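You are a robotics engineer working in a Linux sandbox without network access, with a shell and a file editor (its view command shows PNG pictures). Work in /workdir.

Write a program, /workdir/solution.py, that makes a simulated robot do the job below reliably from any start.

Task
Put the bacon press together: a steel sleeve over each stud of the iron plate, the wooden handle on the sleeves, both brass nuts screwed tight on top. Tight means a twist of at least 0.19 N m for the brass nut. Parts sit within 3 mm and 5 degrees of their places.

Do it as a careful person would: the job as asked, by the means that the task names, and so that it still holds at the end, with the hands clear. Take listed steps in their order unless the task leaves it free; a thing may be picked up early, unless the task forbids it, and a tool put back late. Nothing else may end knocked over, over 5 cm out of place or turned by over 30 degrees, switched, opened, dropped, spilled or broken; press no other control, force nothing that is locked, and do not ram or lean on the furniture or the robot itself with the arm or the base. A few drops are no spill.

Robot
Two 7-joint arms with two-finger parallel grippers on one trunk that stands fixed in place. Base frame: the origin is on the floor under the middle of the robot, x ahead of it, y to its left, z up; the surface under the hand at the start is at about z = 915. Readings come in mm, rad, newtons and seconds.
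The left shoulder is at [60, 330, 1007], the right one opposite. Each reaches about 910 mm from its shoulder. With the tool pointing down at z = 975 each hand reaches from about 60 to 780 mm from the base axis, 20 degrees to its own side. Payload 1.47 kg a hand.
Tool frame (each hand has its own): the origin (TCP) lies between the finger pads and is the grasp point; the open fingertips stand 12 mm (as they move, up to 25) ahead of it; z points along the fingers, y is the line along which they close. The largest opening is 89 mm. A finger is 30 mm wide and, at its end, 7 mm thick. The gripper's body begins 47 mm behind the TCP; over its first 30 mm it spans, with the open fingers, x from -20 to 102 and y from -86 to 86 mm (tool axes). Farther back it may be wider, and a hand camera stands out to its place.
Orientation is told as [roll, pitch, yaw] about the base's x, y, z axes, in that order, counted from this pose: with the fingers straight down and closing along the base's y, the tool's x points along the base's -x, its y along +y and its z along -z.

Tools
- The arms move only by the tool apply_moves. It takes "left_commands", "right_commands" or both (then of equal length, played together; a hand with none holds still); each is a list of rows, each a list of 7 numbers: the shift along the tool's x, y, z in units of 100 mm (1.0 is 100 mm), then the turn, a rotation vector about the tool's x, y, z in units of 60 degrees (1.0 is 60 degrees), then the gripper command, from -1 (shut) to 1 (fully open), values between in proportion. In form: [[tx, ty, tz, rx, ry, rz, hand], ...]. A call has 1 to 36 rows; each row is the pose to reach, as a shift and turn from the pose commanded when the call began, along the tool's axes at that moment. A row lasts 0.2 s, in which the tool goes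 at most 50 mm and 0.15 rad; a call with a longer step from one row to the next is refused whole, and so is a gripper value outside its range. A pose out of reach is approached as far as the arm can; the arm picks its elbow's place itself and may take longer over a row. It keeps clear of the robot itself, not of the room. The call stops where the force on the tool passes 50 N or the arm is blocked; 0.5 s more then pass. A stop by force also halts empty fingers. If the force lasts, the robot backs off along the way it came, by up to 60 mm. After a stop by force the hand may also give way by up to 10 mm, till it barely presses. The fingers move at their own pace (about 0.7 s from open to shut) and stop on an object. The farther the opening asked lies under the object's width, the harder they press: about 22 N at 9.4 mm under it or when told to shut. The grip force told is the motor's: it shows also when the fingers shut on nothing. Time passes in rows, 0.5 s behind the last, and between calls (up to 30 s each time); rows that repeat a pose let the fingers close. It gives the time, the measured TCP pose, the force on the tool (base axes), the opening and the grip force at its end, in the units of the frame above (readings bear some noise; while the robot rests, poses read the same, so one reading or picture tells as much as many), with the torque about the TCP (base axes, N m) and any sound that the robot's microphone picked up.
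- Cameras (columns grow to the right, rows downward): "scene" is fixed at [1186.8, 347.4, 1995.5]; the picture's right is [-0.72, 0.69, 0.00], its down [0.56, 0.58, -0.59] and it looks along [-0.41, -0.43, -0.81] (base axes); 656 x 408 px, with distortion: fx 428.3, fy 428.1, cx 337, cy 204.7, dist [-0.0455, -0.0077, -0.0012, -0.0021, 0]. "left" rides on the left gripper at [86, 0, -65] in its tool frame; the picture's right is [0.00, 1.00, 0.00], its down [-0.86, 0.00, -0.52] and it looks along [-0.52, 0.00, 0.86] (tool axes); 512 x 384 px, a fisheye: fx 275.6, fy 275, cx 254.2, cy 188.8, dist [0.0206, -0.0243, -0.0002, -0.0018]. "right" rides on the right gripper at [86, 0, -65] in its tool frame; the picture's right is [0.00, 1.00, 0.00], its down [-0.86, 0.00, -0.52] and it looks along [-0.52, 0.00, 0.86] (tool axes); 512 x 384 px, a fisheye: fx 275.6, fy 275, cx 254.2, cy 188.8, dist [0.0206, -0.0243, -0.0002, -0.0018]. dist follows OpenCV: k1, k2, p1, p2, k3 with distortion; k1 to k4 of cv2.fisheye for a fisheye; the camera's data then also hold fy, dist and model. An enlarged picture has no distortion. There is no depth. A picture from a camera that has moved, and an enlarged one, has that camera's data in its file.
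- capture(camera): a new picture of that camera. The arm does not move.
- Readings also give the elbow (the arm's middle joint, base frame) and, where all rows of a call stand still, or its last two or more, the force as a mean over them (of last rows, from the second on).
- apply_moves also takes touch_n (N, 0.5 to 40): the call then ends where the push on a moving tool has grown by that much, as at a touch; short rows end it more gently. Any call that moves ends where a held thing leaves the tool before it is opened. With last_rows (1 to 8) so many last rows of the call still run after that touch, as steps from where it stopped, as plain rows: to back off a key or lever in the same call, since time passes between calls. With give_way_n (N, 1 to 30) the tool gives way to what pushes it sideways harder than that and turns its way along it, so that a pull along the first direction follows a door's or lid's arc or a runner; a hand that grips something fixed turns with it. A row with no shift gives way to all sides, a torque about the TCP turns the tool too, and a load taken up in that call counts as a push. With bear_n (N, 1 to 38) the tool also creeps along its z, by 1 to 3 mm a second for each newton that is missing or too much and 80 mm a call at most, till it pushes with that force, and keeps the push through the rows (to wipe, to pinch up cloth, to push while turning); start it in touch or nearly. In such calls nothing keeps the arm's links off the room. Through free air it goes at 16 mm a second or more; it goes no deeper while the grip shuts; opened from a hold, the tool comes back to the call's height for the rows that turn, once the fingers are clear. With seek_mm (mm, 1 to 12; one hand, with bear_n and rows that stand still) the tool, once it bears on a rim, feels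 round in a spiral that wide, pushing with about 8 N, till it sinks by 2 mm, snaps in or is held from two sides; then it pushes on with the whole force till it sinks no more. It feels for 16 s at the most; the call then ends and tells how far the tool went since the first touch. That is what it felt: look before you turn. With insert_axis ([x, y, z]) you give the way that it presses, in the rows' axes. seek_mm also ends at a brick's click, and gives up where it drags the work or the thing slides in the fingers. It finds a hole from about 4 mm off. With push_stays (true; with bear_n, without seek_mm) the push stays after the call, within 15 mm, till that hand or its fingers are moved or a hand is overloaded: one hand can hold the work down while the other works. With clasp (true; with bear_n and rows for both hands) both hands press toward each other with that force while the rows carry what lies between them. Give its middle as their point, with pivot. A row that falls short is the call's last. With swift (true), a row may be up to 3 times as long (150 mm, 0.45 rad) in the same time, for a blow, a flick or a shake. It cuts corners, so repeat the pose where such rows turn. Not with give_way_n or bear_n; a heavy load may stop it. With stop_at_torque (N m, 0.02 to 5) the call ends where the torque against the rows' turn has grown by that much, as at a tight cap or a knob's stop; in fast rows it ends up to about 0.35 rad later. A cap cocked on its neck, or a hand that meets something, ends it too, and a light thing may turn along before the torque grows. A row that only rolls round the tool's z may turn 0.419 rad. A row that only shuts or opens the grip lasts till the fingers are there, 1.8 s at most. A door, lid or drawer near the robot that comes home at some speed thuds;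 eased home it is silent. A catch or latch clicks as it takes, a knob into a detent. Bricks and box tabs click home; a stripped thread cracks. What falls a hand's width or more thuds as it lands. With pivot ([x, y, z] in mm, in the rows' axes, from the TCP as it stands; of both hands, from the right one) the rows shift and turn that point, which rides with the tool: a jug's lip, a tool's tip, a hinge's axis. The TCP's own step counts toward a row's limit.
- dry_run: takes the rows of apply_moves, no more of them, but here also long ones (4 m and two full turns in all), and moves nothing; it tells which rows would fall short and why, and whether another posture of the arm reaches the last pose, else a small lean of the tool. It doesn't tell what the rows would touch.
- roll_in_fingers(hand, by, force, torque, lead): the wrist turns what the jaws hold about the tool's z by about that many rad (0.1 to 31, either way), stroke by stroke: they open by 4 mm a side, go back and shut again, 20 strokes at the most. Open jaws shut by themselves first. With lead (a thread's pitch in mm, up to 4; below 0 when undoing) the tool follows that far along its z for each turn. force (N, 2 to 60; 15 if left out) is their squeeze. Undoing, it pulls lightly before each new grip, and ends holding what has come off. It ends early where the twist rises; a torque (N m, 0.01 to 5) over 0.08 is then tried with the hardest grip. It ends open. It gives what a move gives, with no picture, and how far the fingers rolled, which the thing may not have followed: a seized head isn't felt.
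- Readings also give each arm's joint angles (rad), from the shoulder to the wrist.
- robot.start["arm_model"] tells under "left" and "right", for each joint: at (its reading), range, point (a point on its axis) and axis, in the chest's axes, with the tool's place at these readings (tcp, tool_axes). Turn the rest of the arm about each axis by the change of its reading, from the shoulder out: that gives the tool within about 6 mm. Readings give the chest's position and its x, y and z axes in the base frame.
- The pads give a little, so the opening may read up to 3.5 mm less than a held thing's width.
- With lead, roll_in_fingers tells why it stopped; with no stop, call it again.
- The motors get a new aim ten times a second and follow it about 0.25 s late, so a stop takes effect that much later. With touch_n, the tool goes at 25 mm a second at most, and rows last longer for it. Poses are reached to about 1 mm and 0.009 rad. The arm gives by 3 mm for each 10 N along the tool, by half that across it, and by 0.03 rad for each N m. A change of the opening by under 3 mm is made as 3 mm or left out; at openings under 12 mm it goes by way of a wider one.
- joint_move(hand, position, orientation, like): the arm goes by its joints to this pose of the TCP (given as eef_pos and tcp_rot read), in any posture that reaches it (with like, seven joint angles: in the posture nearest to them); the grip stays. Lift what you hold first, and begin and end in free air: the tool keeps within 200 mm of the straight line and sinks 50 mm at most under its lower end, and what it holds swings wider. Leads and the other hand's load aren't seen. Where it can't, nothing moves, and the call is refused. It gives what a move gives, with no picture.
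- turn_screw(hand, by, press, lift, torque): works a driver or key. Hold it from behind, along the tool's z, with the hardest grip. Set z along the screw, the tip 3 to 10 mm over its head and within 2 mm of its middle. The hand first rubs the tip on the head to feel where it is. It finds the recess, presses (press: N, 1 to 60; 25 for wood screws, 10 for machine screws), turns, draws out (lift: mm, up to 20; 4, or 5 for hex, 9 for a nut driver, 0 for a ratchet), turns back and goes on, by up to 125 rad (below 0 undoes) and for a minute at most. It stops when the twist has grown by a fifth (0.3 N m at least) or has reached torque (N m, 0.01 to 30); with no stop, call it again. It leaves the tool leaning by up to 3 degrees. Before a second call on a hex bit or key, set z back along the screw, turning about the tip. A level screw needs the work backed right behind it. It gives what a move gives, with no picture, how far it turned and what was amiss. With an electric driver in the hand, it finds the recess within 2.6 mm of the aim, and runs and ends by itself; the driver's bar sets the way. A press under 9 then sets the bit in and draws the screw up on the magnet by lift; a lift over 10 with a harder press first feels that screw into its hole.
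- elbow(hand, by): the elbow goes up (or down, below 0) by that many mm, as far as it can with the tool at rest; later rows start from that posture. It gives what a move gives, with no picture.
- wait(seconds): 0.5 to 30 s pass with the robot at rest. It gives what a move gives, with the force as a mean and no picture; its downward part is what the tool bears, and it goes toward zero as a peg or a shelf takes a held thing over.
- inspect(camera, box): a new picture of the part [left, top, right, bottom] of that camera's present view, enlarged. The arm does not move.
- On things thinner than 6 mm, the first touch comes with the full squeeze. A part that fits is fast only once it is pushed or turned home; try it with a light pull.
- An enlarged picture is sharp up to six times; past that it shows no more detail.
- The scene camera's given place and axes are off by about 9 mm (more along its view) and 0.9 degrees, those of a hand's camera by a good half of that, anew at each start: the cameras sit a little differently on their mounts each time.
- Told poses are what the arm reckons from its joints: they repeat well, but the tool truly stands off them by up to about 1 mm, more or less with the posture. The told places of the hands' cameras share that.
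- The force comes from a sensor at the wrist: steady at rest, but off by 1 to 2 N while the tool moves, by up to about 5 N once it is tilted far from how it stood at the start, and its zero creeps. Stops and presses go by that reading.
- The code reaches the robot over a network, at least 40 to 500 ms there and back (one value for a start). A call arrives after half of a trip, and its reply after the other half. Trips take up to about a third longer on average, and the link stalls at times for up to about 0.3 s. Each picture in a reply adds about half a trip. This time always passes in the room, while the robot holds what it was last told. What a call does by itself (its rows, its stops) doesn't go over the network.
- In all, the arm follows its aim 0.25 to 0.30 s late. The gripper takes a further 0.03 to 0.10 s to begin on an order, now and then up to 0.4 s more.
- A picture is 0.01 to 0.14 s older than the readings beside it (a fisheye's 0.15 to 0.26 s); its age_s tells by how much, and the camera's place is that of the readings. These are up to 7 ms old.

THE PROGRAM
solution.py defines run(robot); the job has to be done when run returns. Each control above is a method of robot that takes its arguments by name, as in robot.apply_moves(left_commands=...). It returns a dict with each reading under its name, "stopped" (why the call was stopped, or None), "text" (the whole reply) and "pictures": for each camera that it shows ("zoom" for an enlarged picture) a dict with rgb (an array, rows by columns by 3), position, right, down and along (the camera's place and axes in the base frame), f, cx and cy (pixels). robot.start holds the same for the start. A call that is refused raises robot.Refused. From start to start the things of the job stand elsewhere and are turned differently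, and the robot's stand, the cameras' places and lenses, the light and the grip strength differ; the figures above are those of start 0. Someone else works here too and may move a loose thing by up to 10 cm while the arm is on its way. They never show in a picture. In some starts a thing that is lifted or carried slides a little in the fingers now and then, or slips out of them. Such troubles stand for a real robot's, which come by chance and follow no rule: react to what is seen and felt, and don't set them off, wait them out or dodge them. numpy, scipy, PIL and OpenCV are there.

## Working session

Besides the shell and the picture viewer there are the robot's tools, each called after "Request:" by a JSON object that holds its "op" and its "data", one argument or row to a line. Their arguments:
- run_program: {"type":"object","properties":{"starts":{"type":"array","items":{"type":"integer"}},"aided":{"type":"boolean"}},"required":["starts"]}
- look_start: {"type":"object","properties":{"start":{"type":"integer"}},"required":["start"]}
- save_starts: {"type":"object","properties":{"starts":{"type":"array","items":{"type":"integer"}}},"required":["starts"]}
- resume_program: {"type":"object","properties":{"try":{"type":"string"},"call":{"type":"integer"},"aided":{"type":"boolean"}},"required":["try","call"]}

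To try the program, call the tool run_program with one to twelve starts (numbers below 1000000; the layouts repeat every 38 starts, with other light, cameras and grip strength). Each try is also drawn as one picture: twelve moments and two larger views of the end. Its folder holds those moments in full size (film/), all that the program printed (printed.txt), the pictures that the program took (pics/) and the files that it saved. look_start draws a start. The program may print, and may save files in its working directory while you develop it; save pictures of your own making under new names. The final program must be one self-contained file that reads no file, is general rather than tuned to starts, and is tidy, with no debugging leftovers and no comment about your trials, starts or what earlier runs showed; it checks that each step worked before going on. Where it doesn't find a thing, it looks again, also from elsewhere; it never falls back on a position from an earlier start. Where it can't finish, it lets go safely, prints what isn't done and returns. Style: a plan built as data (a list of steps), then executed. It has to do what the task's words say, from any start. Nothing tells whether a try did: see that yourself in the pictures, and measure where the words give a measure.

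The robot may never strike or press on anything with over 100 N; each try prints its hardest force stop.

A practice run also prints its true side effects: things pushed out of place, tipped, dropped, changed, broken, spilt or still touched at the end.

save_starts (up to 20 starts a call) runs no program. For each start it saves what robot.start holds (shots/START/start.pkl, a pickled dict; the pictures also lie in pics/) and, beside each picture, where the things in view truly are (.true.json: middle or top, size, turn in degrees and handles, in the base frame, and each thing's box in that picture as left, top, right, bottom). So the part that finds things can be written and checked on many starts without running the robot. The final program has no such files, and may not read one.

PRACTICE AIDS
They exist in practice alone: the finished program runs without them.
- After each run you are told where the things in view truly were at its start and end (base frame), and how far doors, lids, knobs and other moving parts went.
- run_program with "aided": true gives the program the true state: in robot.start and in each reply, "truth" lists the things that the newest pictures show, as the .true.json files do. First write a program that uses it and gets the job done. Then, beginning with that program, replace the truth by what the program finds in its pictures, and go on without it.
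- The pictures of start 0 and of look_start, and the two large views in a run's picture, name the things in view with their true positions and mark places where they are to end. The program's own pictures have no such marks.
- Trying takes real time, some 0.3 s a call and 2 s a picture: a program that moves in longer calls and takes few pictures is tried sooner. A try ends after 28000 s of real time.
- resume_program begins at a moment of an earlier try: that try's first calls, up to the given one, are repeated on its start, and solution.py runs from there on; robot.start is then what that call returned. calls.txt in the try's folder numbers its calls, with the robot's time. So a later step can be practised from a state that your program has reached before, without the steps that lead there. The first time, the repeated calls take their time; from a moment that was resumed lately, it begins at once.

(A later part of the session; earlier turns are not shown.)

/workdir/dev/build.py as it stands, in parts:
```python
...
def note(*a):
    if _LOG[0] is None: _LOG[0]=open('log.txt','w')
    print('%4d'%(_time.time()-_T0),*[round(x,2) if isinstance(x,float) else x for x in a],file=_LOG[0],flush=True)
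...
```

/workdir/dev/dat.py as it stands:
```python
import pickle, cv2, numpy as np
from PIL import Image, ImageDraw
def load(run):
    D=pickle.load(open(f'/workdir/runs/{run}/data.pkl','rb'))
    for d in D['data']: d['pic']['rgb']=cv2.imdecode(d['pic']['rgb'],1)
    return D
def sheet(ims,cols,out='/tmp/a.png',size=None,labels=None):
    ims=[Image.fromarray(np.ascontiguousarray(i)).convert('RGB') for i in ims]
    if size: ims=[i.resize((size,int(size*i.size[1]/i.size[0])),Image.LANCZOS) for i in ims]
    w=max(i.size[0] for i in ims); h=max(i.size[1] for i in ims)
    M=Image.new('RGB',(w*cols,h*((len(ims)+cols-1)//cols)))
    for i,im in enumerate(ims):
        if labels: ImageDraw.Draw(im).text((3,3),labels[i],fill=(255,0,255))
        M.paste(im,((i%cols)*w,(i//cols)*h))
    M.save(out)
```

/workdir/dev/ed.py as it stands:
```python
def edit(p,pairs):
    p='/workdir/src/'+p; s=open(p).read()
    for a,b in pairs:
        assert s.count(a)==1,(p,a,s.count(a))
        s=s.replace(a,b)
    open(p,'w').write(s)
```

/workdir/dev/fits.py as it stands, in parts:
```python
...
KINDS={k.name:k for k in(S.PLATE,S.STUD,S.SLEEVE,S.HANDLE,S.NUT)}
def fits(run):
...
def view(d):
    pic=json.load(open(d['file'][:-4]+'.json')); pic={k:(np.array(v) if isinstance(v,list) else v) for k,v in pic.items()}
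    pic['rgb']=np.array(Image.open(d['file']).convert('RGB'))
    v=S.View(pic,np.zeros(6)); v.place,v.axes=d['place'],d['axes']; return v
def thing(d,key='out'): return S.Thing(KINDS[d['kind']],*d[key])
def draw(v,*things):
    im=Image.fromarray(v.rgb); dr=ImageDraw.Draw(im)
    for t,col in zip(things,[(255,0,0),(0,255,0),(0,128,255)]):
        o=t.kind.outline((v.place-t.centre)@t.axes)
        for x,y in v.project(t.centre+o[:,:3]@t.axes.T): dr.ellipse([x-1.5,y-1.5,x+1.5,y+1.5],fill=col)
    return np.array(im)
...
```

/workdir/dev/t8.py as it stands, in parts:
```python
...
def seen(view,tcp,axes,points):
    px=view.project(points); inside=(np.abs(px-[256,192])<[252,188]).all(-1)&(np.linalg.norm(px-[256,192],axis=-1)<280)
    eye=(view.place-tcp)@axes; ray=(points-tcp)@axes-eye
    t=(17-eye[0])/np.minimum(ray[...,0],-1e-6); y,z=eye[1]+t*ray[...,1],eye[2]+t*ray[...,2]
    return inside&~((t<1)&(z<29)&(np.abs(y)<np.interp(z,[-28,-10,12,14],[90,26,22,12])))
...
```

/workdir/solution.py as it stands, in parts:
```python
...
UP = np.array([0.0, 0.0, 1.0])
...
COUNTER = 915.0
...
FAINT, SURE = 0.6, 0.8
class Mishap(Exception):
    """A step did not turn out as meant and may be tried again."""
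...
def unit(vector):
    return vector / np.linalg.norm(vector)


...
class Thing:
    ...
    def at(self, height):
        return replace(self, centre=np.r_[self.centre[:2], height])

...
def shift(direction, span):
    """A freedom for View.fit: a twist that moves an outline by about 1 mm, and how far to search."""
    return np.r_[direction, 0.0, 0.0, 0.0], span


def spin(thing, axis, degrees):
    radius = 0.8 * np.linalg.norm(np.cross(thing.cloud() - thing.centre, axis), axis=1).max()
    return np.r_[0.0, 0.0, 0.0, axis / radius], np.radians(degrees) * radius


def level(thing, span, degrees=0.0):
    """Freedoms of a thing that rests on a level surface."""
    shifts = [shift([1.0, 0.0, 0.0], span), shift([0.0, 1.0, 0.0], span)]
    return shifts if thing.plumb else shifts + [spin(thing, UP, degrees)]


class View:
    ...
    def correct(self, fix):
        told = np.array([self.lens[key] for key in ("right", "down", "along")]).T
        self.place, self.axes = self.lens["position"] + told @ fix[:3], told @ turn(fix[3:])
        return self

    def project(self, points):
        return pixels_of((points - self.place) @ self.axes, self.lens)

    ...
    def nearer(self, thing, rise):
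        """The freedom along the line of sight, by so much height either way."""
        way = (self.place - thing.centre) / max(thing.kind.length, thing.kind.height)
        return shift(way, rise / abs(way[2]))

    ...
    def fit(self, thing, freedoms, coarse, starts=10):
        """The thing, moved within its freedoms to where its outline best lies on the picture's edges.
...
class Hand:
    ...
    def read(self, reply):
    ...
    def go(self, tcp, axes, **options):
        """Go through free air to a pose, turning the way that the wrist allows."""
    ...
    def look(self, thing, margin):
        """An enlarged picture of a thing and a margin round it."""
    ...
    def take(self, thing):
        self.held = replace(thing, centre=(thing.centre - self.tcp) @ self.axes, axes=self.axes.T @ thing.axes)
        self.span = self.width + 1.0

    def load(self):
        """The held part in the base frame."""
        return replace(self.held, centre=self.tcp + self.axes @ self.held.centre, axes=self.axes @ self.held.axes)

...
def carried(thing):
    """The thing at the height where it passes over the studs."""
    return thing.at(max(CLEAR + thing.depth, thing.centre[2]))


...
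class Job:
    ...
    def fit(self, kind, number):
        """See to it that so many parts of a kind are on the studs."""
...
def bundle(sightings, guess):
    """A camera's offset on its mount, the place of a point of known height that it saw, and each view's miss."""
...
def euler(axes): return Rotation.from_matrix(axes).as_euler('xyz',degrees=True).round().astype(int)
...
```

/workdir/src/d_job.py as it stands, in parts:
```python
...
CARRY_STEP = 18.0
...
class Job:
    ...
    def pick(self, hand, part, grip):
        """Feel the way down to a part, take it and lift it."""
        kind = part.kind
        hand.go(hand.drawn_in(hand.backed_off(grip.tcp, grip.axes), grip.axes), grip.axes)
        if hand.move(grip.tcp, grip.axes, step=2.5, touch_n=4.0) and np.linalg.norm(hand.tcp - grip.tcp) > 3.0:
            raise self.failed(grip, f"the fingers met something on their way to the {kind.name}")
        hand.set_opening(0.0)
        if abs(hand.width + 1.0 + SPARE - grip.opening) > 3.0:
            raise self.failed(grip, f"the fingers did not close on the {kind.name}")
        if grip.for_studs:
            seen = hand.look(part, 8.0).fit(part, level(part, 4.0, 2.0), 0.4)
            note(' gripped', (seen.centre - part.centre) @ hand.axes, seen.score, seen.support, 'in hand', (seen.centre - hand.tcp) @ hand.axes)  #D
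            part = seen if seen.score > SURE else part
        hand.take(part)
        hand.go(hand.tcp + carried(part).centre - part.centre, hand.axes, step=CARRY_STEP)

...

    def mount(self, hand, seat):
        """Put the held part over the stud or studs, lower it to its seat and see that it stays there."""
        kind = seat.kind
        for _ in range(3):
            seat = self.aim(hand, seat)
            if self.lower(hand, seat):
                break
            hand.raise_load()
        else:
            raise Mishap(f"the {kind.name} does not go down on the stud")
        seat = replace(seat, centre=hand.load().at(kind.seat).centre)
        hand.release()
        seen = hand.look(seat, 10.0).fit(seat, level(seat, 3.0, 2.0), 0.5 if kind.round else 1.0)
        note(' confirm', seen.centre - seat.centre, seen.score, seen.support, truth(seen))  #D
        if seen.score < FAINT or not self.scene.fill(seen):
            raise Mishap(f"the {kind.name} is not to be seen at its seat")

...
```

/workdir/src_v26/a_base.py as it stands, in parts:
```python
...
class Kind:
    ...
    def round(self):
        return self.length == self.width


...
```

```bash
cd /workdir; cat > dev/k4.py <<'EOF'
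import sys,re; sys.path.insert(0,'/workdir/dev')
from fits import *
from solution import *
print=S._print
D=pickle.load(open('/tmp/k2.pkl','rb')); X=[]; W=[]
for run in sorted({d['run'] for d in D}):
    F=fits(run); C=[d for d in F if d['by']=='calibrate']
    if len(C)!=16: continue
    hands=[]
    for G in (C[:8],C[8:]):
        sight=[];rng=[]; kind=KINDS[G[0]['kind']]; face=UP*kind.height/2
        for d in G:
            v=view(d); t=thing(d)
            if t.score>SURE: sight.append((v,v.project(t.centre+face))); rng.append(np.linalg.norm(t.centre+face-v.place))
        fix,pt,mi=S.bundle(sight,np.r_[t.centre[:2],COUNTER+kind.height]) 
        r=np.array([ (rr-np.linalg.norm(v.correct(fix).place-pt))*unit(v.place-pt)[2] for (v,_),rr in zip(sight,rng)])
        hands.append((fix,r,kind.name,[]))
    for d in D:
        if d['run']!=run or d['kind']=='handle': continue
        e=[e for e in F if e['by']=='check_hold' and np.allclose(e['place'],d['cam'])][0]; v=view(e)
        told=np.array([v.lens[k] for k in('right','down','along')]).T; f=(v.place-v.lens['position'])@told
        h=min(hands,key=lambda h:np.linalg.norm(h[0][:3]-f))
        if np.linalg.norm(h[0][:3]-f)<.3: h[3].append((d['kind'][0],round((d['down']-d['free'])[2],2)))
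    for fix,r,k,ds in hands:
        if ds:
            print(run,k,r.round(1),'mean %.2f'%np.median(r[1:]),ds); X+=[(np.median(r[1:]),x[1],k=='nut',x[0]=='n') for x in ds]
X=np.array(X,float); A=np.c_[X[:,0],np.ones(len(X)),X[:,2],X[:,3]]; c=np.linalg.lstsq(A,X[:,1],rcond=None)[0]; print(c,X[:,1].std(),(X[:,1]-A@c).std())
EOF
cd /tmp; python /workdir/dev/k4.py | tail -75 | cut -c1-170
```

```text
021_start14 sleeve [-1.2 -1.4 -0.2  0.7 -4.4 -0.2 -5.8 -4.9] mean -1.43 [('n', -0.68)]
021_start14 sleeve [ 0.4 -6.5 -6.9 -5.6 -3.2 -7.4 -7.1 -5.8] mean -6.47 [('s', -0.07), ('s', -0.28), ('n', -1.27)]
021_start18 sleeve [ 0.3  0.3 -0.2  0.2 -5.  -3.6 -5.9 -0.1] mean -0.15 [('s', 0.56)]
021_start18 sleeve [ 0.6 -6.8  0.5 -1.7 -3.9  0.9 -5.9 -0.4] mean -1.71 [('s', 0.22), ('n', -0.18), ('n', 0.13)]
021_start19 nut [-0.4  0.2 -0.9 -0.6 -0.2 -0.9 -0.2 -0.5] mean -0.54 [('s', -1.18), ('s', -1.27), ('n', -1.18), ('n', -1.14)]
021_start2 nut [ 1.3  0.1 -0.2 -0.5 -0.6  0.2 -0.3 -0.4] mean -0.32 [('s', 0.18), ('s', -0.05), ('n', -0.45), ('n', -0.11)]
021_start24 sleeve [-11.1   0.5  -0.7   0.6  -4.4  -6.5  -4.6   1.2] mean -0.69 [('s', 0.41)]
021_start24 sleeve [-11.4  -5.9  -0.8  -3.1  -4.8  -7.3  -6.   -6.4] mean -5.95 [('s', 0.44), ('n', -0.14), ('n', -0.69)]
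021_start27 sleeve [-6.  -2.2  0.5 -0.1 -4.3  0.8 -3.8  1.2] mean -0.13 [('s', 0.49), ('s', 0.33)]
021_start27 nut [-0.7 -0.9 -0.9 -1.4 -1.1 -0.9 -1.1 -1.2] mean -1.07 [('n', -1.88), ('n', -1.55)]
021_start6 sleeve [-10.2  -4.9  -4.8  -0.6  -5.6  -6.6  -5.5  -2.9] mean -4.90 [('s', 0.31), ('s', 0.8), ('n', -0.03)]
021_start6 nut [1.7 1.5 1.4 0.8 0.5 0.9 0.  1. ] mean 0.85 [('n', -0.0)]
021_start7 sleeve [-2.5 -2.1 -5.2 -2.5 -5.7 -7.7 -6.  -3.3] mean -5.18 [('s', 0.1), ('n', -0.75)]
021_start7 sleeve [-11.   -5.9  -1.4  -1.9  -4.4  -7.3  -5.   -0.7] mean -4.41 [('s', 0.41), ('n', -0.41)]
021_start8 sleeve [ 0.6 -3.  -0.9  0.  -4.3 -7.2 -4.6 -3.8] mean -3.83 [('s', -0.63)]
021_start8 sleeve [ 1.6 -8.2 -1.8 -1.4 -3.3 -6.9 -3.8 -4.7] mean -3.84 [('s', 0.93), ('n', -0.83), ('n', -0.8)]
025_start10 sleeve [-2.3 -0.6 -1.3 -0.5  0.1 -0.1 -0.1 -1. ] mean -0.54 [('s', 0.15)]
025_start10 nut [-0.4  0.2  0.2 -0.7 -0.5 -1.1 -1.  -0.4] mean -0.51 [('s', 0.51), ('n', -0.03), ('n', -0.19)]
025_start11 nut [0.8 1.4 0.3 1.  0.6 0.7 0.4 0.8] mean 0.68 [('s', 0.8), ('s', 1.1), ('n', 0.3)]
025_start11 nut [-0.   0.9  1.1  0.1 -0.8 -0.3 -0.3 -0.7] mean -0.25 [('n', -0.58)]
025_start12 sleeve [-3.7  0.  -0.1 -0.4 -0.2  0.4 -4.2  1. ] mean -0.10 [('s', -0.12), ('s', -0.32), ('n', -1.41)]
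025_start12 nut [-0.6 -0.4 -0.1 -0.9 -0.2 -0.2  0.   0.1] mean -0.22 [('n', -0.37)]
025_start15 sleeve [ 1.5  0.7 -0.2  0.3  0.2 -6.8 -0.3  0.4] mean 0.17 [('s', 0.37), ('s', 0.94)]
025_start15 sleeve [-8.3  1.3 -1.4  0.1  0.5 -0.1  0.4  0.7] mean 0.36 [('n', -0.09), ('n', -0.47)]
025_start16 sleeve [-3.1 -4.2 -0.8 -0.7 -0.3 -1.  -0.1 -0.9] mean -0.80 [('s', -0.6)]
025_start17 nut [-0.5  0.5 -1.   0.4 -0.3  0.6 -0.8 -0.1] mean -0.09 [('n', -1.44)]
025_start17 nut [ 1.2  0.   0.1 -0.2 -0.6 -0.3 -0.   0.1] mean -0.02 [('s', 0.1), ('s', -0.08), ('n', -0.02)]
025_start18 sleeve [1.  0.7 0.4 0.  0.4 1.  0.3 0.6] mean 0.43 [('s', 0.69)]
025_start18 sleeve [ 0.1  0.5  0.1 -0.  -0.4  0.1 -0.4 -0.6] mean -0.05 [('s', 0.51), ('n', -0.07), ('n', -0.22)]
025_start3 sleeve [ 1.4  1.7  0.2  1.1  0.1  0.9 -0.  -0.2] mean 0.16 [('s', 0.46)]
025_start3 nut [ 0.9  1.5  0.6 -0.2 -0.3 -0.9  0.1  0. ] mean 0.03 [('s', -0.12), ('n', -0.32), ('n', -0.53)]
025_start4 sleeve [ 0.8 -2.8  0.4 -1.2  0.3  0.3  0.2  0.6] mean 0.28 [('s', -0.13), ('s', 0.25), ('n', -0.49)]
025_start4 nut [2.  0.7 0.2 0.9 0.1 0.4 0.7 0.8] mean 0.65 [('n', -1.24)]
025_start5 nut [ 1.2  0.8  1.  -0.6 -0.2 -0.3  0.3 -0.7] mean -0.22 [('s', 1.17), ('s', 1.64), ('n', 0.39), ('n', 0.42)]
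025_start7 sleeve [-1.8 -0.4  0.8 -1.2  0.8  2.6  0.5  0.7] mean 0.74 [('s', 1.31), ('n', 1.15)]
025_start7 sleeve [-10.4   1.1   1.2  -1.3   0.1  -6.8  -5.6   0.1] mean 0.09 [('s', 0.48), ('n', -0.06)]
025_start9 sleeve [ 1.1 -0.4 -0.5 -0.5  0.   1.  -4.8 -0.9] mean -0.50 [('s', 0.55)]
025_start9 sleeve [ 0.9  1.7  0.7 -0.7 -0.4  2.2 -1.  -0.6] mean -0.40 [('s', 0.94), ('n', 0.15), ('n', -0.07)]
026_start0 nut [ 1.3  1.3  0.6  0.3  0.4 -0.   0.5  0.2] mean 0.41 [('s', -0.32)]
026_start16 sleeve [-4.1 -0.2 -0.4 -0.6  0.   0.4 -0.1 -0.6] mean -0.19 [('s', -0.3)]
026_start16 sleeve [-5.4 -0.4 -0.5 -0.4 -2.2 -0.1 -0.3 -4.6] mean -0.41 [('s', -0.66)]
026_start20 sleeve [-2.3 -2.1 -0.9  0.6 -0.6 -0.5 -0.8 -0.9] mean -0.83 [('s', -0.59), ('s', -0.92)]
026_start20 nut [ 1.   0.8  0.8 -0.5 -0.4 -0.4 -0.6  0.1] mean -0.37 [('n', -0.35), ('n', -0.83)]
026_start21 nut [0.8 0.2 0.4 0.8 0.4 0.  0.2 0.2] mean 0.25 [('s', -0.05)]
026_start21 nut [ 1.1  0.7  1.3  0.7  0.6  0.6 -0.2  0.5] mean 0.56 [('s', -1.35)]
026_start22 sleeve [ 0.5 -0.5  0.2  0.8  0.9  0.7  0.7  1. ] mean 0.71 [('s', 0.22), ('s', 0.01), ('n', 1.41)]
026_start23 sleeve [-0.9  1.1 -0.2  1.  -0.4 -0.4 -0.  -0.1] mean -0.11 [('s', -1.38)]
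026_start23 nut [ 0.2  0.4  0.7 -1.1 -0.   0.4 -0.6 -0.5] mean -0.05 [('s', -0.16)]
026_start25 nut [1.4 1.5 0.1 0.6 0.8 0.7 0.2 0.5] mean 0.64 [('s', 0.94), ('s', 0.91)]
026_start26 sleeve [ 1.3  0.8  0.5 -0.2  0.8  0.7  0.2  0.3] mean 0.49 [('s', 0.72)]
026_start26 nut [-0.6  1.2  0.4  0.3  0.  -0.7 -0.5  0.6] mean 0.31 [('s', 0.13)]
028_start41 sleeve [ 1.1 -0.9 -1.1 -0.2 -0.3 -0.   0.  -0.7] mean -0.31 [('s', -0.35)]
028_start41 nut [ 1.3  2.2  0.8  0.7  0.5  0.7 -0.2  0.2] mean 0.67 [('s', 1.31), ('n', 0.32), ('n', 0.42)]
028_start42 sleeve [ 0.9 -1.2 -0.4 -1.4  0.9  0.2  0.2  0.2] mean 0.16 [('s', 0.17), ('s', 0.25), ('n', -0.26)]
028_start42 nut [2.6 1.8 2.1 0.8 0.4 0.7 0.4 0.1] mean 0.70 [('n', 0.07)]
028_start43 nut [1.7 1.3 1.3 0.5 1.1 0.9 0.6 0.8] mean 0.93 [('s', 0.69)]
028_start47 sleeve [ 0.5  0.2 -0.7 -0.9 -0.5  0.8  0.3 -1.3] mean -0.47 [('s', 0.31)]
028_start47 sleeve [-0.4  1.3  1.1  0.6  0.3  1.6 -1.   0.2] mean 0.62 [('s', 0.94), ('n', -0.16), ('n', 0.06)]
028_start49 nut [-1.2  0.1 -0.8  1.1 -1.  -0.1 -0.9 -0.9] mean -0.78 [('s', 0.68), ('n', -0.57)]
028_start49 nut [-0.8 -0.3 -0.5 -0.6 -0.7 -0.6 -0.6 -0.8] mean -0.61 [('s', 0.84), ('n', -0.19)]
028_start50 sleeve [-4.4 -0.7 -0.7 -1.2 -0.4  1.4  1.3 -1.2] mean -0.66 [('s', 0.44), ('s', 0.59), ('n', 0.03)]
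028_start50 nut [ 0.6  0.2  0.3  0.3  0.3  0.4  1.2 -0.3] mean 0.33 [('n', -0.55)]
028_start53 sleeve [-2.2 -0.4 -0.7 -0.8 -1.5 -7.5 -2.  -2.1] mean -1.49 [('s', -0.72)]
028_start53 sleeve [-9.  -0.3 -0.1 -0.7 -0.2 -1.1  0.2 -0.5] mean -0.26 [('s', -0.95), ('n', -1.78), ('n', -1.23)]
028_start54 sleeve [-3.  -0.6  0.5 -0.2  1.5  0.8  1.   1.4] mean 0.77 [('s', 0.62)]
028_start54 sleeve [-3.8 -2.   1.1  1.1  0.2  0.9  0.7 -0.2] mean 0.72 [('s', 0.86), ('n', 0.61), ('n', 0.69)]
028_start55 nut [ 1.2  0.8  0.4  0.7 -0.1  0.2  0.1  0.3] mean 0.33 [('n', -0.41)]
028_start55 nut [ 0.5  0.8  0.2 -1.  -0.5 -0.4  0.2 -0.3] mean -0.29 [('s', 0.03), ('s', -0.27), ('n', -0.76)]
028_start58 sleeve [-0.4 -1.2 -0.1  0.4 -0.6  0.1 -1.  -1.4] mean -0.57 [('s', 0.47), ('s', 0.27)]
028_start58 nut [ 1.8  0.9  0.7  0.1  0.   0.3 -0.3 -0.1] mean 0.10 [('n', -0.48), ('n', -0.76)]
028_start60 sleeve [ 0.5 -0.8  0.6  0.1 -0.1  0.1  0.5  0.1] mean 0.07 [('s', 0.56), ('s', 0.48), ('n', -0.32)]
028_start60 nut [ 0.8  1.   0.8  0.2 -0.2 -0.5 -0.5  0.7] mean 0.18 [('n', -0.31)]
028_start63 nut [ 1.4  1.1 -0.7  0.4  0.2  0.1 -0.1 -0.1] mean 0.09 [('s', 0.4), ('s', 0.45)]
028_start63 nut [ 2.7  1.7  0.7  1.1  0.8  0.7  0.1 -0.3] mean 0.75 [('n', -0.09), ('n', -0.15)]
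[ 0.08  0.3  -0.15 -0.52] 0.6690630837910913 0.5952089958334528
```

```bash
cd /workdir; cat > dev/k5.py <<'EOF'
import sys; sys.path.insert(0,'/workdir/dev')
from fits import *
from solution import *
print=S._print
ims=[]
for run in('025_start7','028_start50'):
    d=[d for d in fits(run) if d['by']=='check_hold' and d['kind']=='handle'][0]
    part=thing(d,'guess'); v=view(d); across=unit(v.axes[:,0]*[1,1,0]); R=[]
    for fr in ([],[v.nearer(part,10.),spin(part,across,25.)]):
        fr=fr+[shift(UP,12.),shift(across,0.)]
        R.append(v.fit(v.fit(part,fr,0.7),[(t,0.6) for t,_ in fr],0.3))
    print(R[0].centre,R[1].centre,S.euler(R[0].axes),S.euler(R[1].axes),[t for t in d['truth'] if 'handle' in t['name']],v.rgb.shape)
    ims.append(draw(v,*R))
sheet(ims,2)
EOF
cd /tmp; python /workdir/dev/k5.py
```

```text
[ 521.      6.61 1015.33] [ 523.47   11.5  1011.24] [ 0  0 65] [ 0 -1 65] [{'name': 'wooden press handle', 'centre': [523.0, 6.0, 1016.0], 'size': [134.0, 28.0, 18.0], 'yaw': -115.0, 'tilt': 0, 'foot_top_z': [1006.0, 1025.0]}] (512, 512, 3)
[ 524.36  119.86 1013.86] [ 524.48  122.18 1011.49] [ 0  0 85] [ 0 -1 85] [{'name': 'wooden press handle', 'centre': [523.0, 119.0, 1014.0], 'size': [134.0, 28.0, 18.0], 'yaw': -95.0, 'tilt': 0, 'foot_top_z': [1005.0, 1023.0]}] (512, 512, 3)
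```

View /tmp/a.png

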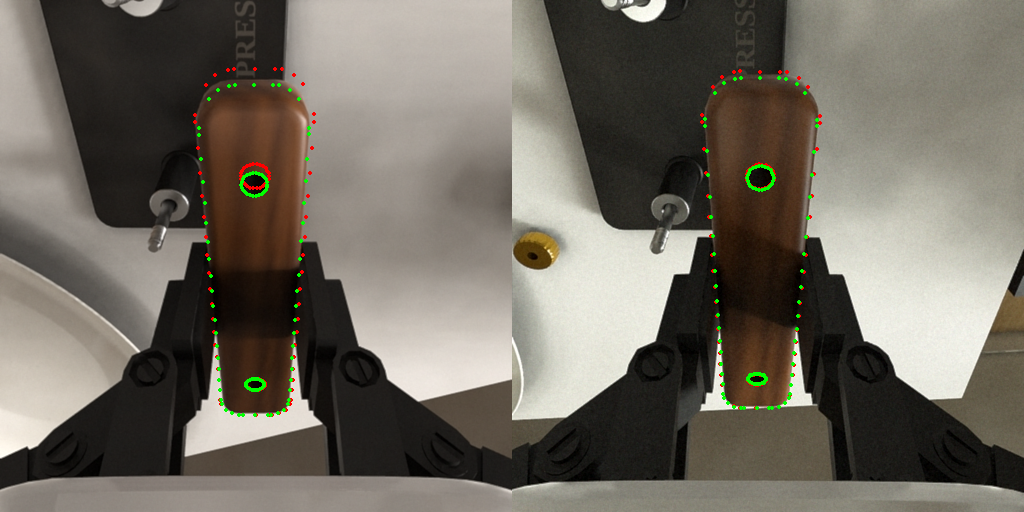

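```bash
cd /workdir; cat > dev/k6.py <<'EOF'
import sys; sys.path.insert(0,'/workdir/dev')
from fits import *
from solution import *
from multiprocessing import Pool
print=S._print
def work(run):
    out=[]; seen=set(); studs=[]; last=None; dz={}
    for d in fits(run):
        if d['by']=='aim': studs.append(d)
        if d['by']=='pick' and d.get('coarse',0.4)==0.4: last=d
        if d['by']!='check_hold' or d['n'] in seen or last is None: continue
        seen.add(d['n']); part=thing(d,'guess'); v=view(d)
        ss=studs[-(1 if part.kind.round else 2):]
        told=np.array([v.lens[k] for k in('right','down','along')]).T; key=tuple(((v.place-v.lens['position'])@told).round(0))
        g=thing(last); gv=view(last); shiftx=np.zeros(3)
        if part.kind.round and g.score>SURE:
            sized=gv.fit(g,level(g,0.5)+[gv.nearer(g,1.5)],0.3); dz[key]=(g.centre-sized.centre)[2]
            dx=(sized.centre-g.centre)@gv.axes[:,1]/np.linalg.norm(gv.axes[:2,1]) if 0 else None
        z=dz.get(key,0.0)
        top=UP*part.kind.height/2
        slide=lambda p,c:(p-c)*[1,1,0]*z/(c-p)[2]
        across=unit(v.axes[:,0]*[1,1,0])
        down=v.fit(part,[shift(UP,12.),shift(across,0.)],0.4)
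        out.append(dict(run=run,kind=part.kind.name,z=z,down0=down.centre,down=down.centre+slide(down.centre+top,v.place),across=across,sc=(down.score,g.score),
            stud0=np.mean([s['out'][0] for s in ss],0),stud=np.mean([s['out'][0]+slide(s['out'][0],s['place']) for s in ss],0),truth=d['truth'],struth=ss[-1]['truth'],slid=(down.centre-part.centre)[2]))
    return out
if __name__=='__main__':
    runs=[r.split('/')[-1] for a in sys.argv[1:] for r in sorted(glob.glob(f'/workdir/runs/{a}*'))]
    with Pool(2) as p: D=sum(p.map(work,runs),[])
    rows=[]
    for d in D:
        T=[t for t in d['truth'] if d['kind'] in t['name']]; P=[t for t in d['truth']+d['struth'] if 'plate' in t['name']]
        if not T or not P: continue
        t=np.array(min(T,key=lambda t:np.linalg.norm(t['centre']-d['down']))['centre'])
        if np.linalg.norm(t-d['down'])>6: continue
        p=P[0]; a=np.radians(p['yaw']); u=np.array([np.cos(a),np.sin(a),0])
        s=min([np.array(p['centre'])+k*u for k in((45,-45) if d['kind']!='handle' else (0,))],key=lambda s:np.linalg.norm((s-d['stud'])[:2]))
        x=np.cross(d['across'],[0,0,-1])
        rows.append((d['kind'],d['run'],((d['down0']-d['stud0'])-(t-s))@x,((d['down']-d['stud'])-(t-s))@x,d['z'],d['slid'],*d['sc']))
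    for k in('sleeve','nut','handle'):
        A=np.array([r[2:] for r in rows if r[0]==k]); A=A[np.abs(A[:,0])<3]
        print(k,len(A),'before %.2f %.2f after %.2f %.2f; z %.2f %.2f'%(A[:,0].mean(),A[:,0].std(),A[:,1].mean(),A[:,1].std(),A[:,2].mean(),A[:,2].std()))
    for r in rows:
        if abs(r[3])>1.2 or abs(r[5])>0.7 or r[6]<0.75*r[7]: print(r[:2],np.round(r[2:],2))
EOF
cd /tmp; time python /workdir/dev/k6.py 021 025 026 028
```

```text
sleeve 85 before 0.21 0.66 after 0.17 0.53; z 0.07 0.61
nut 71 before 0.12 0.60 after 0.26 0.54; z -0.29 0.60
handle 35 before 0.28 0.53 after 0.21 0.54; z 0.08 0.45
('sleeve', '021_start2') [-1.17 -1.26  0.16  0.03  1.55  1.62]
('sleeve', '021_start24') [-0.06 -0.55  1.71 -1.    1.14  1.24]
('sleeve', '021_start7') [  0.5    0.51  -0.03 -11.27   1.56   1.8 ]
('handle', '021_start7') [ 0.46  0.48 -0.03 -4.06  1.84  1.71]
('handle', '025_start12') [ 0.81  0.86 -0.06 -2.61  1.32  1.48]
('nut', '025_start4') [ 0.9   1.23 -0.65 -0.01  2.43  2.43]
('handle', '025_start7') [ 1.87  1.87  0.   -0.32  1.03  1.09]
('handle', '025_start9') [ 0.03 -0.12  0.22 -0.76  1.64  1.28]
('handle', '026_start20') [4.62 4.62 0.   0.1  1.14 1.09]
('handle', '026_start20') [ 4.05  4.05  0.   -2.47  0.72  1.09]
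('nut', '026_start22') [ 1.61  1.66 -0.12 -3.28  1.    0.64]
('sleeve', '028_start50') [ 1.6   1.22  0.56 -0.03  1.69  1.59]
real	0m24.063s
user	0m41.289s
sys	0m1.419s
```

```bash
cd /workdir; cat > /tmp/e.py <<'EOF'
import sys; sys.path.insert(0,'/workdir/dev')
from ed import edit
s=open('/workdir/src/d_job.py').read()
a=s.index("        if grip.for_studs:\n            seen = hand.look(part, 8.0)"); b=s.index("    def mount(self")
new='''        hand.take(self.gauge(hand, part) if grip.for_studs else part)
        hand.go(hand.tcp + carried(part).centre - part.centre, hand.axes, step=CARRY_STEP)

    def gauge(self, hand, part):
        """The part as it stands in the shut fingers; the size in which a round one shows trues the camera's height."""
        view = hand.look(part, 8.0)
        seen = view.fit(part, level(part, 4.0, 2.0), 0.4)
        note(' gripped', (seen.centre - part.centre) @ hand.axes, seen.score, seen.support, 'in hand', (seen.centre - hand.tcp) @ hand.axes)  #D
        if seen.score < SURE:
            return part
        if part.kind.round:
            seen = view.fit(seen, level(seen, 0.5) + [view.nearer(seen, 1.5)], 0.3)
            hand.fix[:3] += (part.centre - seen.centre)[2] * view.axes[2]
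            note(' camera raised', (part.centre - seen.centre)[2])  #D
        return seen.at(part.centre[2])

    def check_hold(self, hand):
        """Measure again how the part lies in the fingers: it may have slid down, or have been shoved askew."""
        view = hand.look(hand.load(), 12.0)
        part, across = hand.load(), hand.axes[:, 1]
        sliding = [shift(UP, 12.0), shift(across, 0.0)]
        seen = view.fit(part, sliding, 0.4)
        note(' hold', (seen.centre - part.centre) @ hand.axes, seen.score, part.score)  #D
        if seen.score < 0.75 * part.score:
            shoved = view.fit(part, sliding + [view.nearer(part, 10.0), spin(part, across, 25.0)], 0.7)
            note(' slid', (shoved.centre - part.centre) @ hand.axes, np.degrees(Rotation.from_matrix(part.axes.T @ shoved.axes).as_rotvec()), shoved.score)  #D
            seen = shoved if shoved.score > seen.score + 0.3 else seen
        if seen.score < FAINT:
            raise Mishap(f"the {part.kind.name} cannot be made out in the fingers")
        hand.take(seen)

'''
open('/workdir/src/d_job.py','w').write(s[:a]+new+s[b:])
EOF
python /tmp/e.py; sed -n '/def pick/,/def gauge/p' src/d_job.py; python dev/build.py final; awk 'length>120' solution.py; python dev/build.py
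```

```text
    def pick(self, hand, part, grip):
        """Feel the way down to a part, take it and lift it."""
        kind = part.kind
        hand.go(hand.drawn_in(hand.backed_off(grip.tcp, grip.axes), grip.axes), grip.axes)
        if hand.move(grip.tcp, grip.axes, step=2.5, touch_n=4.0) and np.linalg.norm(hand.tcp - grip.tcp) > 3.0:
            raise self.failed(grip, f"the fingers met something on their way to the {kind.name}")
        hand.set_opening(0.0)
        if abs(hand.width + 1.0 + SPARE - grip.opening) > 3.0:
            raise self.failed(grip, f"the fingers did not close on the {kind.name}")
        hand.take(self.gauge(hand, part) if grip.for_studs else part)
        hand.go(hand.tcp + carried(part).centre - part.centre, hand.axes, step=CARRY_STEP)

    def gauge(self, hand, part):
```

```bash
cd /workdir; sed -i 's/^SEED=0/SEED=1/' dev/chaos.py; python dev/build.py dev/chaos.py; python -c "import solution"
```

```text
(no output)
```

Request:
{"op": "run_program", "data": {
  "starts": [39,40,44,45,46,48,51,52],
  "aided": true
}}

```text
start 39: the program ran to its end; ended at 577 s after 327 calls; force stops 0; side effects: none; picture: runs/029_start39/film.png
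truly, at the start (base frame, mm): cast iron press plate middle [634.0, -55.0, 954.0], turned -83.0 degrees; steel sleeve middle [540.0, 14.0, 933.0], turned -92.0 degrees; steel sleeve middle [454.0, -87.0, 933.0], turned 131.0 degrees; wooden press handle middle [509.0, 136.0, 924.0], turned -54.0 degrees; brass nut middle [494.0, -146.0, 922.0], turned 24.0 degrees; brass nut middle [469.0, -36.0, 922.0], turned -115.0 degrees
truly, at the end (base frame, mm): cast iron press plate middle [634.0, -55.0, 954.0], turned -82.0 degrees; steel sleeve middle [627.0, -11.0, 944.0], turned -100.0 degrees; steel sleeve middle [640.0, -100.0, 944.0], turned 109.0 degrees; wooden press handle middle [634.0, -54.0, 971.0], turned -82.0 degrees; brass nut middle [628.0, -10.0, 993.0], turned 33.0 degrees; brass nut middle [640.0, -100.0, 993.0], turned -127.0 degrees
put a sleeve over the first stud: chaos
put a sleeve over the first stud: chaos
put the handle on the sleeves: chaos
put the first nut on: chaos
put the first nut on: chaos
The press is assembled and both nuts are tight.

start 40: the program ran to its end; ended at 1814 s after 839 calls; force stops 0; side effects: none; picture: runs/029_start40/film.png
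truly, at the start (base frame, mm): cast iron press plate middle [503.0, -138.0, 954.0], turned -90.0 degrees; steel sleeve middle [517.0, 47.0, 933.0], turned -175.0 degrees; steel sleeve middle [598.0, 39.0, 933.0], turned -33.0 degrees; wooden press handle middle [409.0, 66.0, 924.0], turned -102.0 degrees; brass nut middle [598.0, -204.0, 922.0], turned -39.0 degrees; brass nut middle [429.0, -277.0, 922.0], turned 94.0 degrees
truly, at the end (base frame, mm): cast iron press plate middle [501.0, -139.0, 954.0], turned -89.0 degrees; steel sleeve middle [500.0, -94.0, 944.0], turned -145.0 degrees; steel sleeve middle [501.0, -184.0, 944.0], turned 53.0 degrees; wooden press handle middle [501.0, -139.0, 971.0], turned -88.0 degrees; brass nut middle [500.0, -94.0, 993.0], turned 86.0 degrees; brass nut middle [501.0, -184.0, 993.0], turned 103.0 degrees
put a sleeve over the first stud: the sleeve slipped out of the right hand
put a sleeve over the first stud: chaos
put a sleeve over the first stud: chaos
put a sleeve over the first stud: the sleeve is no longer where it was
put a sleeve over the first stud: the sleeve is no longer where it was
put the handle on the sleeves: chaos
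put the first nut on: chaos
put the first nut on: chaos
The press is assembled and both nuts are tight.

start 44: the program ran to its end; ended at 2063 s after 841 calls; force stops 0; side effects: none; picture: runs/029_start44/film.png
truly, at the start (base frame, mm): cast iron press plate middle [615.0, 84.0, 954.0], turned -93.0 degrees; steel sleeve middle [473.0, 244.0, 933.0], turned -47.0 degrees; steel sleeve middle [509.0, 171.0, 933.0], turned -162.0 degrees; wooden press handle middle [572.0, 257.0, 924.0], turned -88.0 degrees; brass nut middle [729.0, -59.0, 922.0], turned 78.0 degrees; brass nut middle [452.0, -159.0, 922.0], turned -34.0 degrees
truly, at the end (base frame, mm): cast iron press plate middle [615.0, 84.0, 954.0], turned -93.0 degrees; steel sleeve middle [552.0, 211.0, 923.0], turned 4.0 degrees; steel sleeve middle [617.0, 129.0, 944.0], turned -165.0 degrees; wooden press handle middle [572.0, 257.0, 924.0], turned -87.0 degrees; brass nut middle [729.0, -59.0, 922.0], turned 78.0 degrees; brass nut middle [452.0, -159.0, 922.0], turned -34.0 degrees
put a sleeve over the first stud: chaos
put a sleeve over the first stud: the sleeve slipped out of the left hand
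put a sleeve over the first stud: chaos
put a sleeve over the second stud: no sleeve is in sight and within reach
put a sleeve over the second stud: the sleeve is no longer where it was
put a sleeve over the second stud: the sleeve is no longer where it was
put a sleeve over the second stud: no sleeve is in sight and within reach
put a sleeve over the second stud: no sleeve is in sight and within reach
put a sleeve over the second stud: no sleeve is in sight and within reach
Not done: put a sleeve over the second stud; put the handle on the sleeves; put the first nut on; put the second nut on

start 45: the program ran to its end; ended at 1119 s after 626 calls; force stops 0; side effects: press nut on the floor; picture: runs/029_start45/film.png
truly, at the start (base frame, mm): cast iron press plate middle [542.0, -48.0, 954.0], turned -116.0 degrees; steel sleeve middle [379.0, -127.0, 933.0], turned -98.0 degrees; steel sleeve middle [516.0, 242.0, 933.0], turned 15.0 degrees; wooden press handle middle [533.0, 137.0, 924.0], turned -81.0 degrees; brass nut middle [378.0, 103.0, 922.0], turned -71.0 degrees; brass nut middle [359.0, -186.0, 922.0], turned -100.0 degrees
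truly, at the end (base frame, mm): cast iron press plate middle [543.0, -48.0, 954.0], turned -116.0 degrees; steel sleeve middle [524.0, -88.0, 944.0], turned -111.0 degrees; steel sleeve middle [562.0, -7.0, 944.0], turned -5.0 degrees; wooden press handle middle [543.0, -48.0, 971.0], turned -116.0 degrees; brass nut middle [562.0, -8.0, 993.0], turned -92.0 degrees
put a sleeve over the first stud: chaos
put a sleeve over the first stud: chaos
put the handle on the sleeves: chaos
put the first nut on: chaos
put the second nut on: no nut is in sight and within reach
put the second nut on: no nut is in sight and within reach
put the second nut on: no nut is in sight and within reach
put the second nut on: no nut is in sight and within reach
put the second nut on: no nut is in sight and within reach
put the second nut on: no nut is in sight and within reach
Not done: put the second nut on

start 46: the program ran to its end; ended at 1834 s after 741 calls; force stops 0; side effects: none; picture: runs/029_start46/film.png
truly, at the start (base frame, mm): cast iron press plate middle [643.0, -7.0, 954.0], turned -102.0 degrees; steel sleeve middle [701.0, 223.0, 933.0], turned -39.0 degrees; steel sleeve middle [532.0, -26.0, 933.0], turned 92.0 degrees; wooden press handle middle [523.0, 97.0, 924.0], turned -78.0 degrees; brass nut middle [647.0, -206.0, 922.0], turned -113.0 degrees; brass nut middle [567.0, -173.0, 922.0], turned -23.0 degrees
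truly, at the end (base frame, mm): cast iron press plate middle [643.0, -7.0, 954.0], turned -102.0 degrees; steel sleeve middle [653.0, 37.0, 944.0], turned -57.0 degrees; steel sleeve middle [635.0, -51.0, 944.0], turned 132.0 degrees; wooden press handle middle [643.0, -8.0, 971.0], turned -102.0 degrees; brass nut middle [653.0, 37.0, 993.0], turned -48.0 degrees; brass nut middle [634.0, -51.0, 993.0], turned 3.0 degrees
put a sleeve over the first stud: chaos
put a sleeve over the first stud: chaos
put a sleeve over the second stud: the sleeve is no longer where it was
put the handle on the sleeves: chaos
put the first nut on: chaos
put the first nut on: the nut slipped out of the right hand
put the first nut on: the nut slipped out of the right hand
put the first nut on: chaos
The press is assembled and both nuts are tight.

start 48: the program ran to its end; ended at 709 s after 386 calls; force stops 0; side effects: none; picture: runs/029_start48/film.png
truly, at the start (base frame, mm): cast iron press plate middle [474.0, -17.0, 954.0], turned -91.0 degrees; steel sleeve middle [524.0, 128.0, 933.0], turned -34.0 degrees; steel sleeve middle [338.0, 166.0, 933.0], turned 135.0 degrees; wooden press handle middle [456.0, 164.0, 924.0], turned -93.0 degrees; brass nut middle [700.0, -169.0, 922.0], turned -58.0 degrees; brass nut middle [394.0, -240.0, 922.0], turned -79.0 degrees; serving platter middle [730.0, 90.0, 929.0], turned -90.0 degrees
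truly, at the end (base frame, mm): cast iron press plate middle [473.0, -17.0, 954.0], turned -91.0 degrees; steel sleeve middle [474.0, 28.0, 944.0], turned 7.0 degrees; wooden press handle middle [474.0, -17.0, 971.0], turned -91.0 degrees; brass nut middle [474.0, 28.0, 993.0], turned -15.0 degrees; brass nut middle [472.0, -62.0, 993.0], turned -70.0 degrees
put a sleeve over the first stud: chaos
put a sleeve over the first stud: chaos
put the handle on the sleeves: the fingers did not close on the handle
put the handle on the sleeves: chaos
put the first nut on: chaos
put the second nut on: chaos
The press is assembled and both nuts are tight.

start 51: the program ran to its end; ended at 1070 s after 519 calls; force stops 0; side effects: none; picture: runs/029_start51/film.png
truly, at the start (base frame, mm): cast iron press plate middle [527.0, -44.0, 954.0], turned -88.0 degrees; steel sleeve middle [491.0, 266.0, 933.0], turned 167.0 degrees; steel sleeve middle [623.0, 64.0, 933.0], turned -61.0 degrees; wooden press handle middle [495.0, 128.0, 924.0], turned -99.0 degrees; brass nut middle [568.0, 101.0, 922.0], turned -169.0 degrees; brass nut middle [627.0, -201.0, 922.0], turned -57.0 degrees
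truly, at the end (base frame, mm): cast iron press plate middle [528.0, -44.0, 954.0], turned -88.0 degrees; steel sleeve middle [527.0, 1.0, 944.0], turned 138.0 degrees; steel sleeve middle [528.0, -89.0, 944.0], turned -48.0 degrees; wooden press handle middle [527.0, -45.0, 971.0], turned -88.0 degrees; brass nut middle [457.0, 93.0, 922.0], turned -20.0 degrees; brass nut middle [526.0, 1.0, 993.0], turned -110.0 degrees; serving platter middle [780.0, 90.0, 929.0], turned -90.0 degrees
truly, parts that move: cutlery drawer slides from 0 (shut) to 480 (open) mm: 0 at the start, 0 to 0 on the way, 0 at the end
put a sleeve over the second stud: chaos
put the handle on the sleeves: chaos
put the first nut on: chaos
put the first nut on: chaos
put the second nut on: the left arm cannot rise
letting go: the left arm cannot rise
put the second nut on: the left arm cannot rise
letting go: the left arm cannot rise
put the second nut on: the left arm cannot rise
letting go: the left arm cannot rise
put the second nut on: the left arm cannot rise
letting go: the left arm cannot rise
put the second nut on: the left arm cannot rise
letting go: the left arm cannot rise
put the second nut on: the left arm cannot rise
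letting go: the left arm cannot rise
take the hands clear: the left arm cannot rise
letting go: the left arm cannot rise
take the hands clear: the left arm cannot rise
letting go: the left arm cannot rise
take the hands clear: the left arm cannot rise
letting go: the left arm cannot rise
take the hands clear: the left arm cannot rise
letting go: the left arm cannot rise
take the hands clear: the left arm cannot rise
letting go: the left arm cannot rise
take the hands clear: the left arm cannot rise
letting go: the left arm cannot rise
Not done: put the second nut on

start 52: the program ran to its end; ended at 1727 s after 884 calls; force stops 0; side effects: press nut on the floor; picture: runs/029_start52/film.png
truly, at the start (base frame, mm): cast iron press plate middle [604.0, -62.0, 954.0], turned -101.0 degrees; steel sleeve middle [445.0, -62.0, 933.0], turned 49.0 degrees; steel sleeve middle [503.0, -21.0, 933.0], turned 70.0 degrees; wooden press handle middle [512.0, 148.0, 924.0], turned -99.0 degrees; brass nut middle [652.0, 109.0, 922.0], turned -55.0 degrees; brass nut middle [615.0, -209.0, 922.0], turned -172.0 degrees
truly, at the end (base frame, mm): cast iron press plate middle [604.0, -63.0, 954.0], turned -101.0 degrees; steel sleeve middle [595.0, -107.0, 944.0], turned 40.0 degrees; steel sleeve middle [613.0, -18.0, 944.0], turned 169.0 degrees; wooden press handle middle [604.0, -63.0, 971.0], turned -101.0 degrees; brass nut middle [595.0, -107.0, 993.0], turned 180.0 degrees
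truly, parts that move: cutlery drawer slides from 0 (shut) to 480 (open) mm: 0 at the start, 0 to 0 on the way, 0 at the end
put a sleeve over the first stud: chaos
put a sleeve over the second stud: chaos
put the handle on the sleeves: chaos
put the first nut on: the fingers did not close on the nut
put the first nut on: chaos
put the first nut on: chaos
put the second nut on: no nut is in sight and within reach
put the second nut on: no nut is in sight and within reach
put the second nut on: no nut is in sight and within reach
put the second nut on: no nut is in sight and within reach
put the second nut on: no nut is in sight and within reach
put the second nut on: no nut is in sight and within reach
Not done: put the second nut on
```

```bash
cd /workdir; grep -B22 -A8 -m1 'cannot rise' runs/029_start51/log.txt | cut -c1-270; echo; grep -H 'CHAOS' runs/029_start{45,52}/log.txt | grep nut | cut -c1-200
```

```text
1821    mv r 14 {} [ 390.28 -190.36 1190.3 ] w 0.0 21.6 F [-0.6  0.4  0. ] T [-0.05 -0.09  0.  ] J [ 0.64 -0.32 -0.18  1.71 -0.06  1.75 -2.68] None
1823 survey [('plate', array([529.34, -47.36, 919.  ]), 1.88, True), ('nut', array([524.82, 127.38, 928.  ]), 1.42, False)] filled [('sleeve', 0), ('sleeve', 1), ('handle', 0), ('nut', 0)]
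1823 choose nut cost 13.8 left [524.82 127.38 928.  ] tool [  0 -14 150] held [-10.    0.   20.5] open 44 -> [460.    90.   923.79] [  0 -12 150] tool [  0  64 150]
1826    mv r 2 {} [ 389.48 -190.46 1170.6 ] w 0.0 21.3 F [-0.6  0.2  0.5] T [-0.02 -0.11  0.  ] J [ 0.64 -0.35 -0.17  1.8  -0.06  1.69 -2.68] None
1831    ready [ 389.28 -189.26 1170.2 ] [ 0.39 -0.34  0.01  1.79  0.    1.69 -1.17]
1835    mv r 8 {} [ 250.38 -420.46 1168.8 ] w 0.0 21.6 F [-0.6  0.7  0.6] T [-0.08 -0.1  -0.02] J [ 0.27 -0.88 -0.31  2.08 -0.25  1.91 -1.58] None
1839    mv l 8 {} [ 391.01  189.7  1169.1 ] w 0.0 22.7 F [-0.7  0.2  0.3] T [-0.04 -0.08  0.  ] J [ 0.38 -0.35  0.02  1.81  0.    1.68 -1.18] None
1841    ready [ 391.61  188.9  1170.1 ] [ 0.38 -0.34  0.02  1.8   0.    1.68 -1.18]
1845    mv l 10 {} [ 557.51  108.7  1037.  ] w 43.2 0.1 F [-1.1  0.3  0. ] T [-0.04 -0.14 -0.01] J [ 0.39  0.48  0.06  1.16 -0.04  1.75 -0.08] None
1848  hover [525.63 128.08 928.03] [150 -90   0] 1.37 0.85 ('TRUE', array([ 1.63, -0.92,  0.03]), 90, 60.0)
1851    mv l 2 {} [ 558.31  109.1  1039.3 ] w 43.5 0.1 F [-0.9  0.3 -0.1] T [-0.04 -0.12  0.  ] J [ 0.39  0.48  0.06  1.16 -0.04  1.75 -0.07] None
1859    mv l 36 {'touch_n': 4.0} [538.01 121.   945.5 ] w 43.5 0.0 F [-1.1  0.1 -0.2] T [-0.02 -0.14 -0.01] J [ 0.37  0.39  0.06  1.57 -0.04  1.44 -0.07] None
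1862    mv l 5 {} [538.01 121.   945.5 ] w 25.6 28.2 F [-1.   0.2 -0.3] T [-0.04 -0.11  0.  ] J [ 0.37  0.39  0.06  1.57 -0.04  1.43 -0.07] None
1867    mv l 7 {} [ 538.21  121.2  1036.2 ] w 25.6 27.4 F [-1.   0.1 -0.6] T [-0.02 -0.13 -0.02] J [ 0.38  0.37  0.06  1.32 -0.04  1.69 -0.08] None
1874    mv l 12 {} [ 447.21   98.   1032.5 ] w 25.6 28.4 F [ 3.  -1.8  0.7] T [ 0.18  0.34 -0.01] J [ 0.65 -0.44 -0.03  2.92  0.22 -0.46 -0.16] None
1882    mv l 17 {'touch_n': 5.0} [447.81  96.4  955.5 ] w 25.6 28.2 F [ 2.9 -1.9  0.9] T [0.19 0.35 0.02] J [ 0.7  -0.09 -0.13  2.95  0.07 -0.84 -0.03] None
1891    mv l 22 {'touch_n': 3.5} [448.41  96.8  941.6 ] w 25.6 27.7 F [ 3.4 -1.9  1.4] T [0.2  0.35 0.  ] J [ 0.7  -0.01 -0.13  2.94  0.05 -0.91 -0.01] stopped in row 18 (left hand): the force on the tool changed by as much as was asked; the commanded pose now lies on t
1891  set down [ 0.68 -0.25  0.19]
1894    mv l 5 {} [448.41  96.8  941.6 ] w 44.5 0.1 F [ 3.1 -2.   1.4] T [0.21 0.36 0.02] J [ 0.7  -0.01 -0.13  2.94  0.05 -0.91 -0.01] None
1899    mv l 23 {} [390.41 130.4  973.7 ] w 44.5 0.2 F [ 2.8 -2.2  1.3] T [0.21 0.34 0.05] J [ 0.97 -0.47 -0.24  3.16  0.38 -0.73 -0.29] None
1901    mv l 15 {} [389.11 131.1  974.1 ] w 44.5 0.0 F [ 3.  -1.9  1.4] T [0.21 0.36 0.01] J [ 0.96 -0.48 -0.23  3.16  0.39 -0.72 -0.29] None
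1903    mv l 7 {} [389.41 132.1  977.  ] w 44.5 0.0 F [ 3.1 -1.5  1.2] T [ 0.16  0.35 -0.03] J [ 0.95 -0.5  -0.22  3.16  0.41 -0.7  -0.31] None
1903 PRINT put the second nut on: the left arm cannot rise
1905    mv l 5 {} [389.41 131.8  976.9 ] w 44.5 0.1 F [ 2.8 -1.9  1.2] T [0.19 0.32 0.04] J [ 0.95 -0.5  -0.22  3.16  0.41 -0.7  -0.3 ] None
1907    mv l 15 {} [389.41 131.8  976.9 ] w 44.5 0.1 F [ 3.2 -2.   1.4] T [0.2  0.38 0.02] J [ 0.95 -0.5  -0.22  3.16  0.41 -0.7  -0.3 ] None
1909    mv l 7 {} [389.41 131.8  976.9 ] w 44.5 0.0 F [ 2.7 -1.9  1.2] T [0.18 0.33 0.04] J [ 0.95 -0.5  -0.22  3.16  0.41 -0.7  -0.3 ] None
1909 PRINT letting go: the left arm cannot rise
1910    mv l 15 {} [389.41 131.8  976.9 ] w 44.5 0.1 F [ 3.  -1.9  1.3] T [0.19 0.36 0.02] J [ 0.95 -0.5  -0.22  3.16  0.41 -0.7  -0.3 ] None
1912    mv l 7 {} [389.41 131.8  976.9 ] w 44.5 0.0 F [ 3.2 -2.   1.5] T [0.21 0.38 0.02] J [ 0.95 -0.5  -0.22  3.16  0.41 -0.7  -0.3 ] None
1912 PRINT put the second nut on: the left arm cannot rise
1914    mv l 5 {} [389.41 131.8  976.9 ] w 44.5 0.1 F [ 2.8 -1.6  1.5] T [0.19 0.37 0.  ] J [ 0.95 -0.5  -0.22  3.16  0.41 -0.7  -0.3 ] None

runs/029_start45/log.txt: 883 CHAOS drop nut [ 437.77 -143.73 1012.92] seat [523.56 -90.54 993.  ]
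runs/029_start45/log.txt: 888 CHAOS now [('ss nut', [378.0, 103.0, 922.0], 0), ('ss nut', [360.0, 43.0, 14.0], 166)]
runs/029_start52/log.txt:1627 CHAOS drop nut [ 630.67   60.19 1014.11] seat [613.84 -23.31 993.  ]
runs/029_start52/log.txt:1631 CHAOS now [('ss nut', [847.0, 587.0, 66.0], 35), ('ss nut', [574.0, -172.0, 922.0], 0)]
runs/029_start52/log.txt:1883 CHAOS drop nut [ 572.41 -170.31 1013.81] seat [ 597.27 -111.87  993.  ]
runs/029_start52/log.txt:1887 CHAOS now [('ss nut', [914.0, 765.0, 7.0], 180), ('ss nut', [684.0, -215.0, 922.0], 0)]
```

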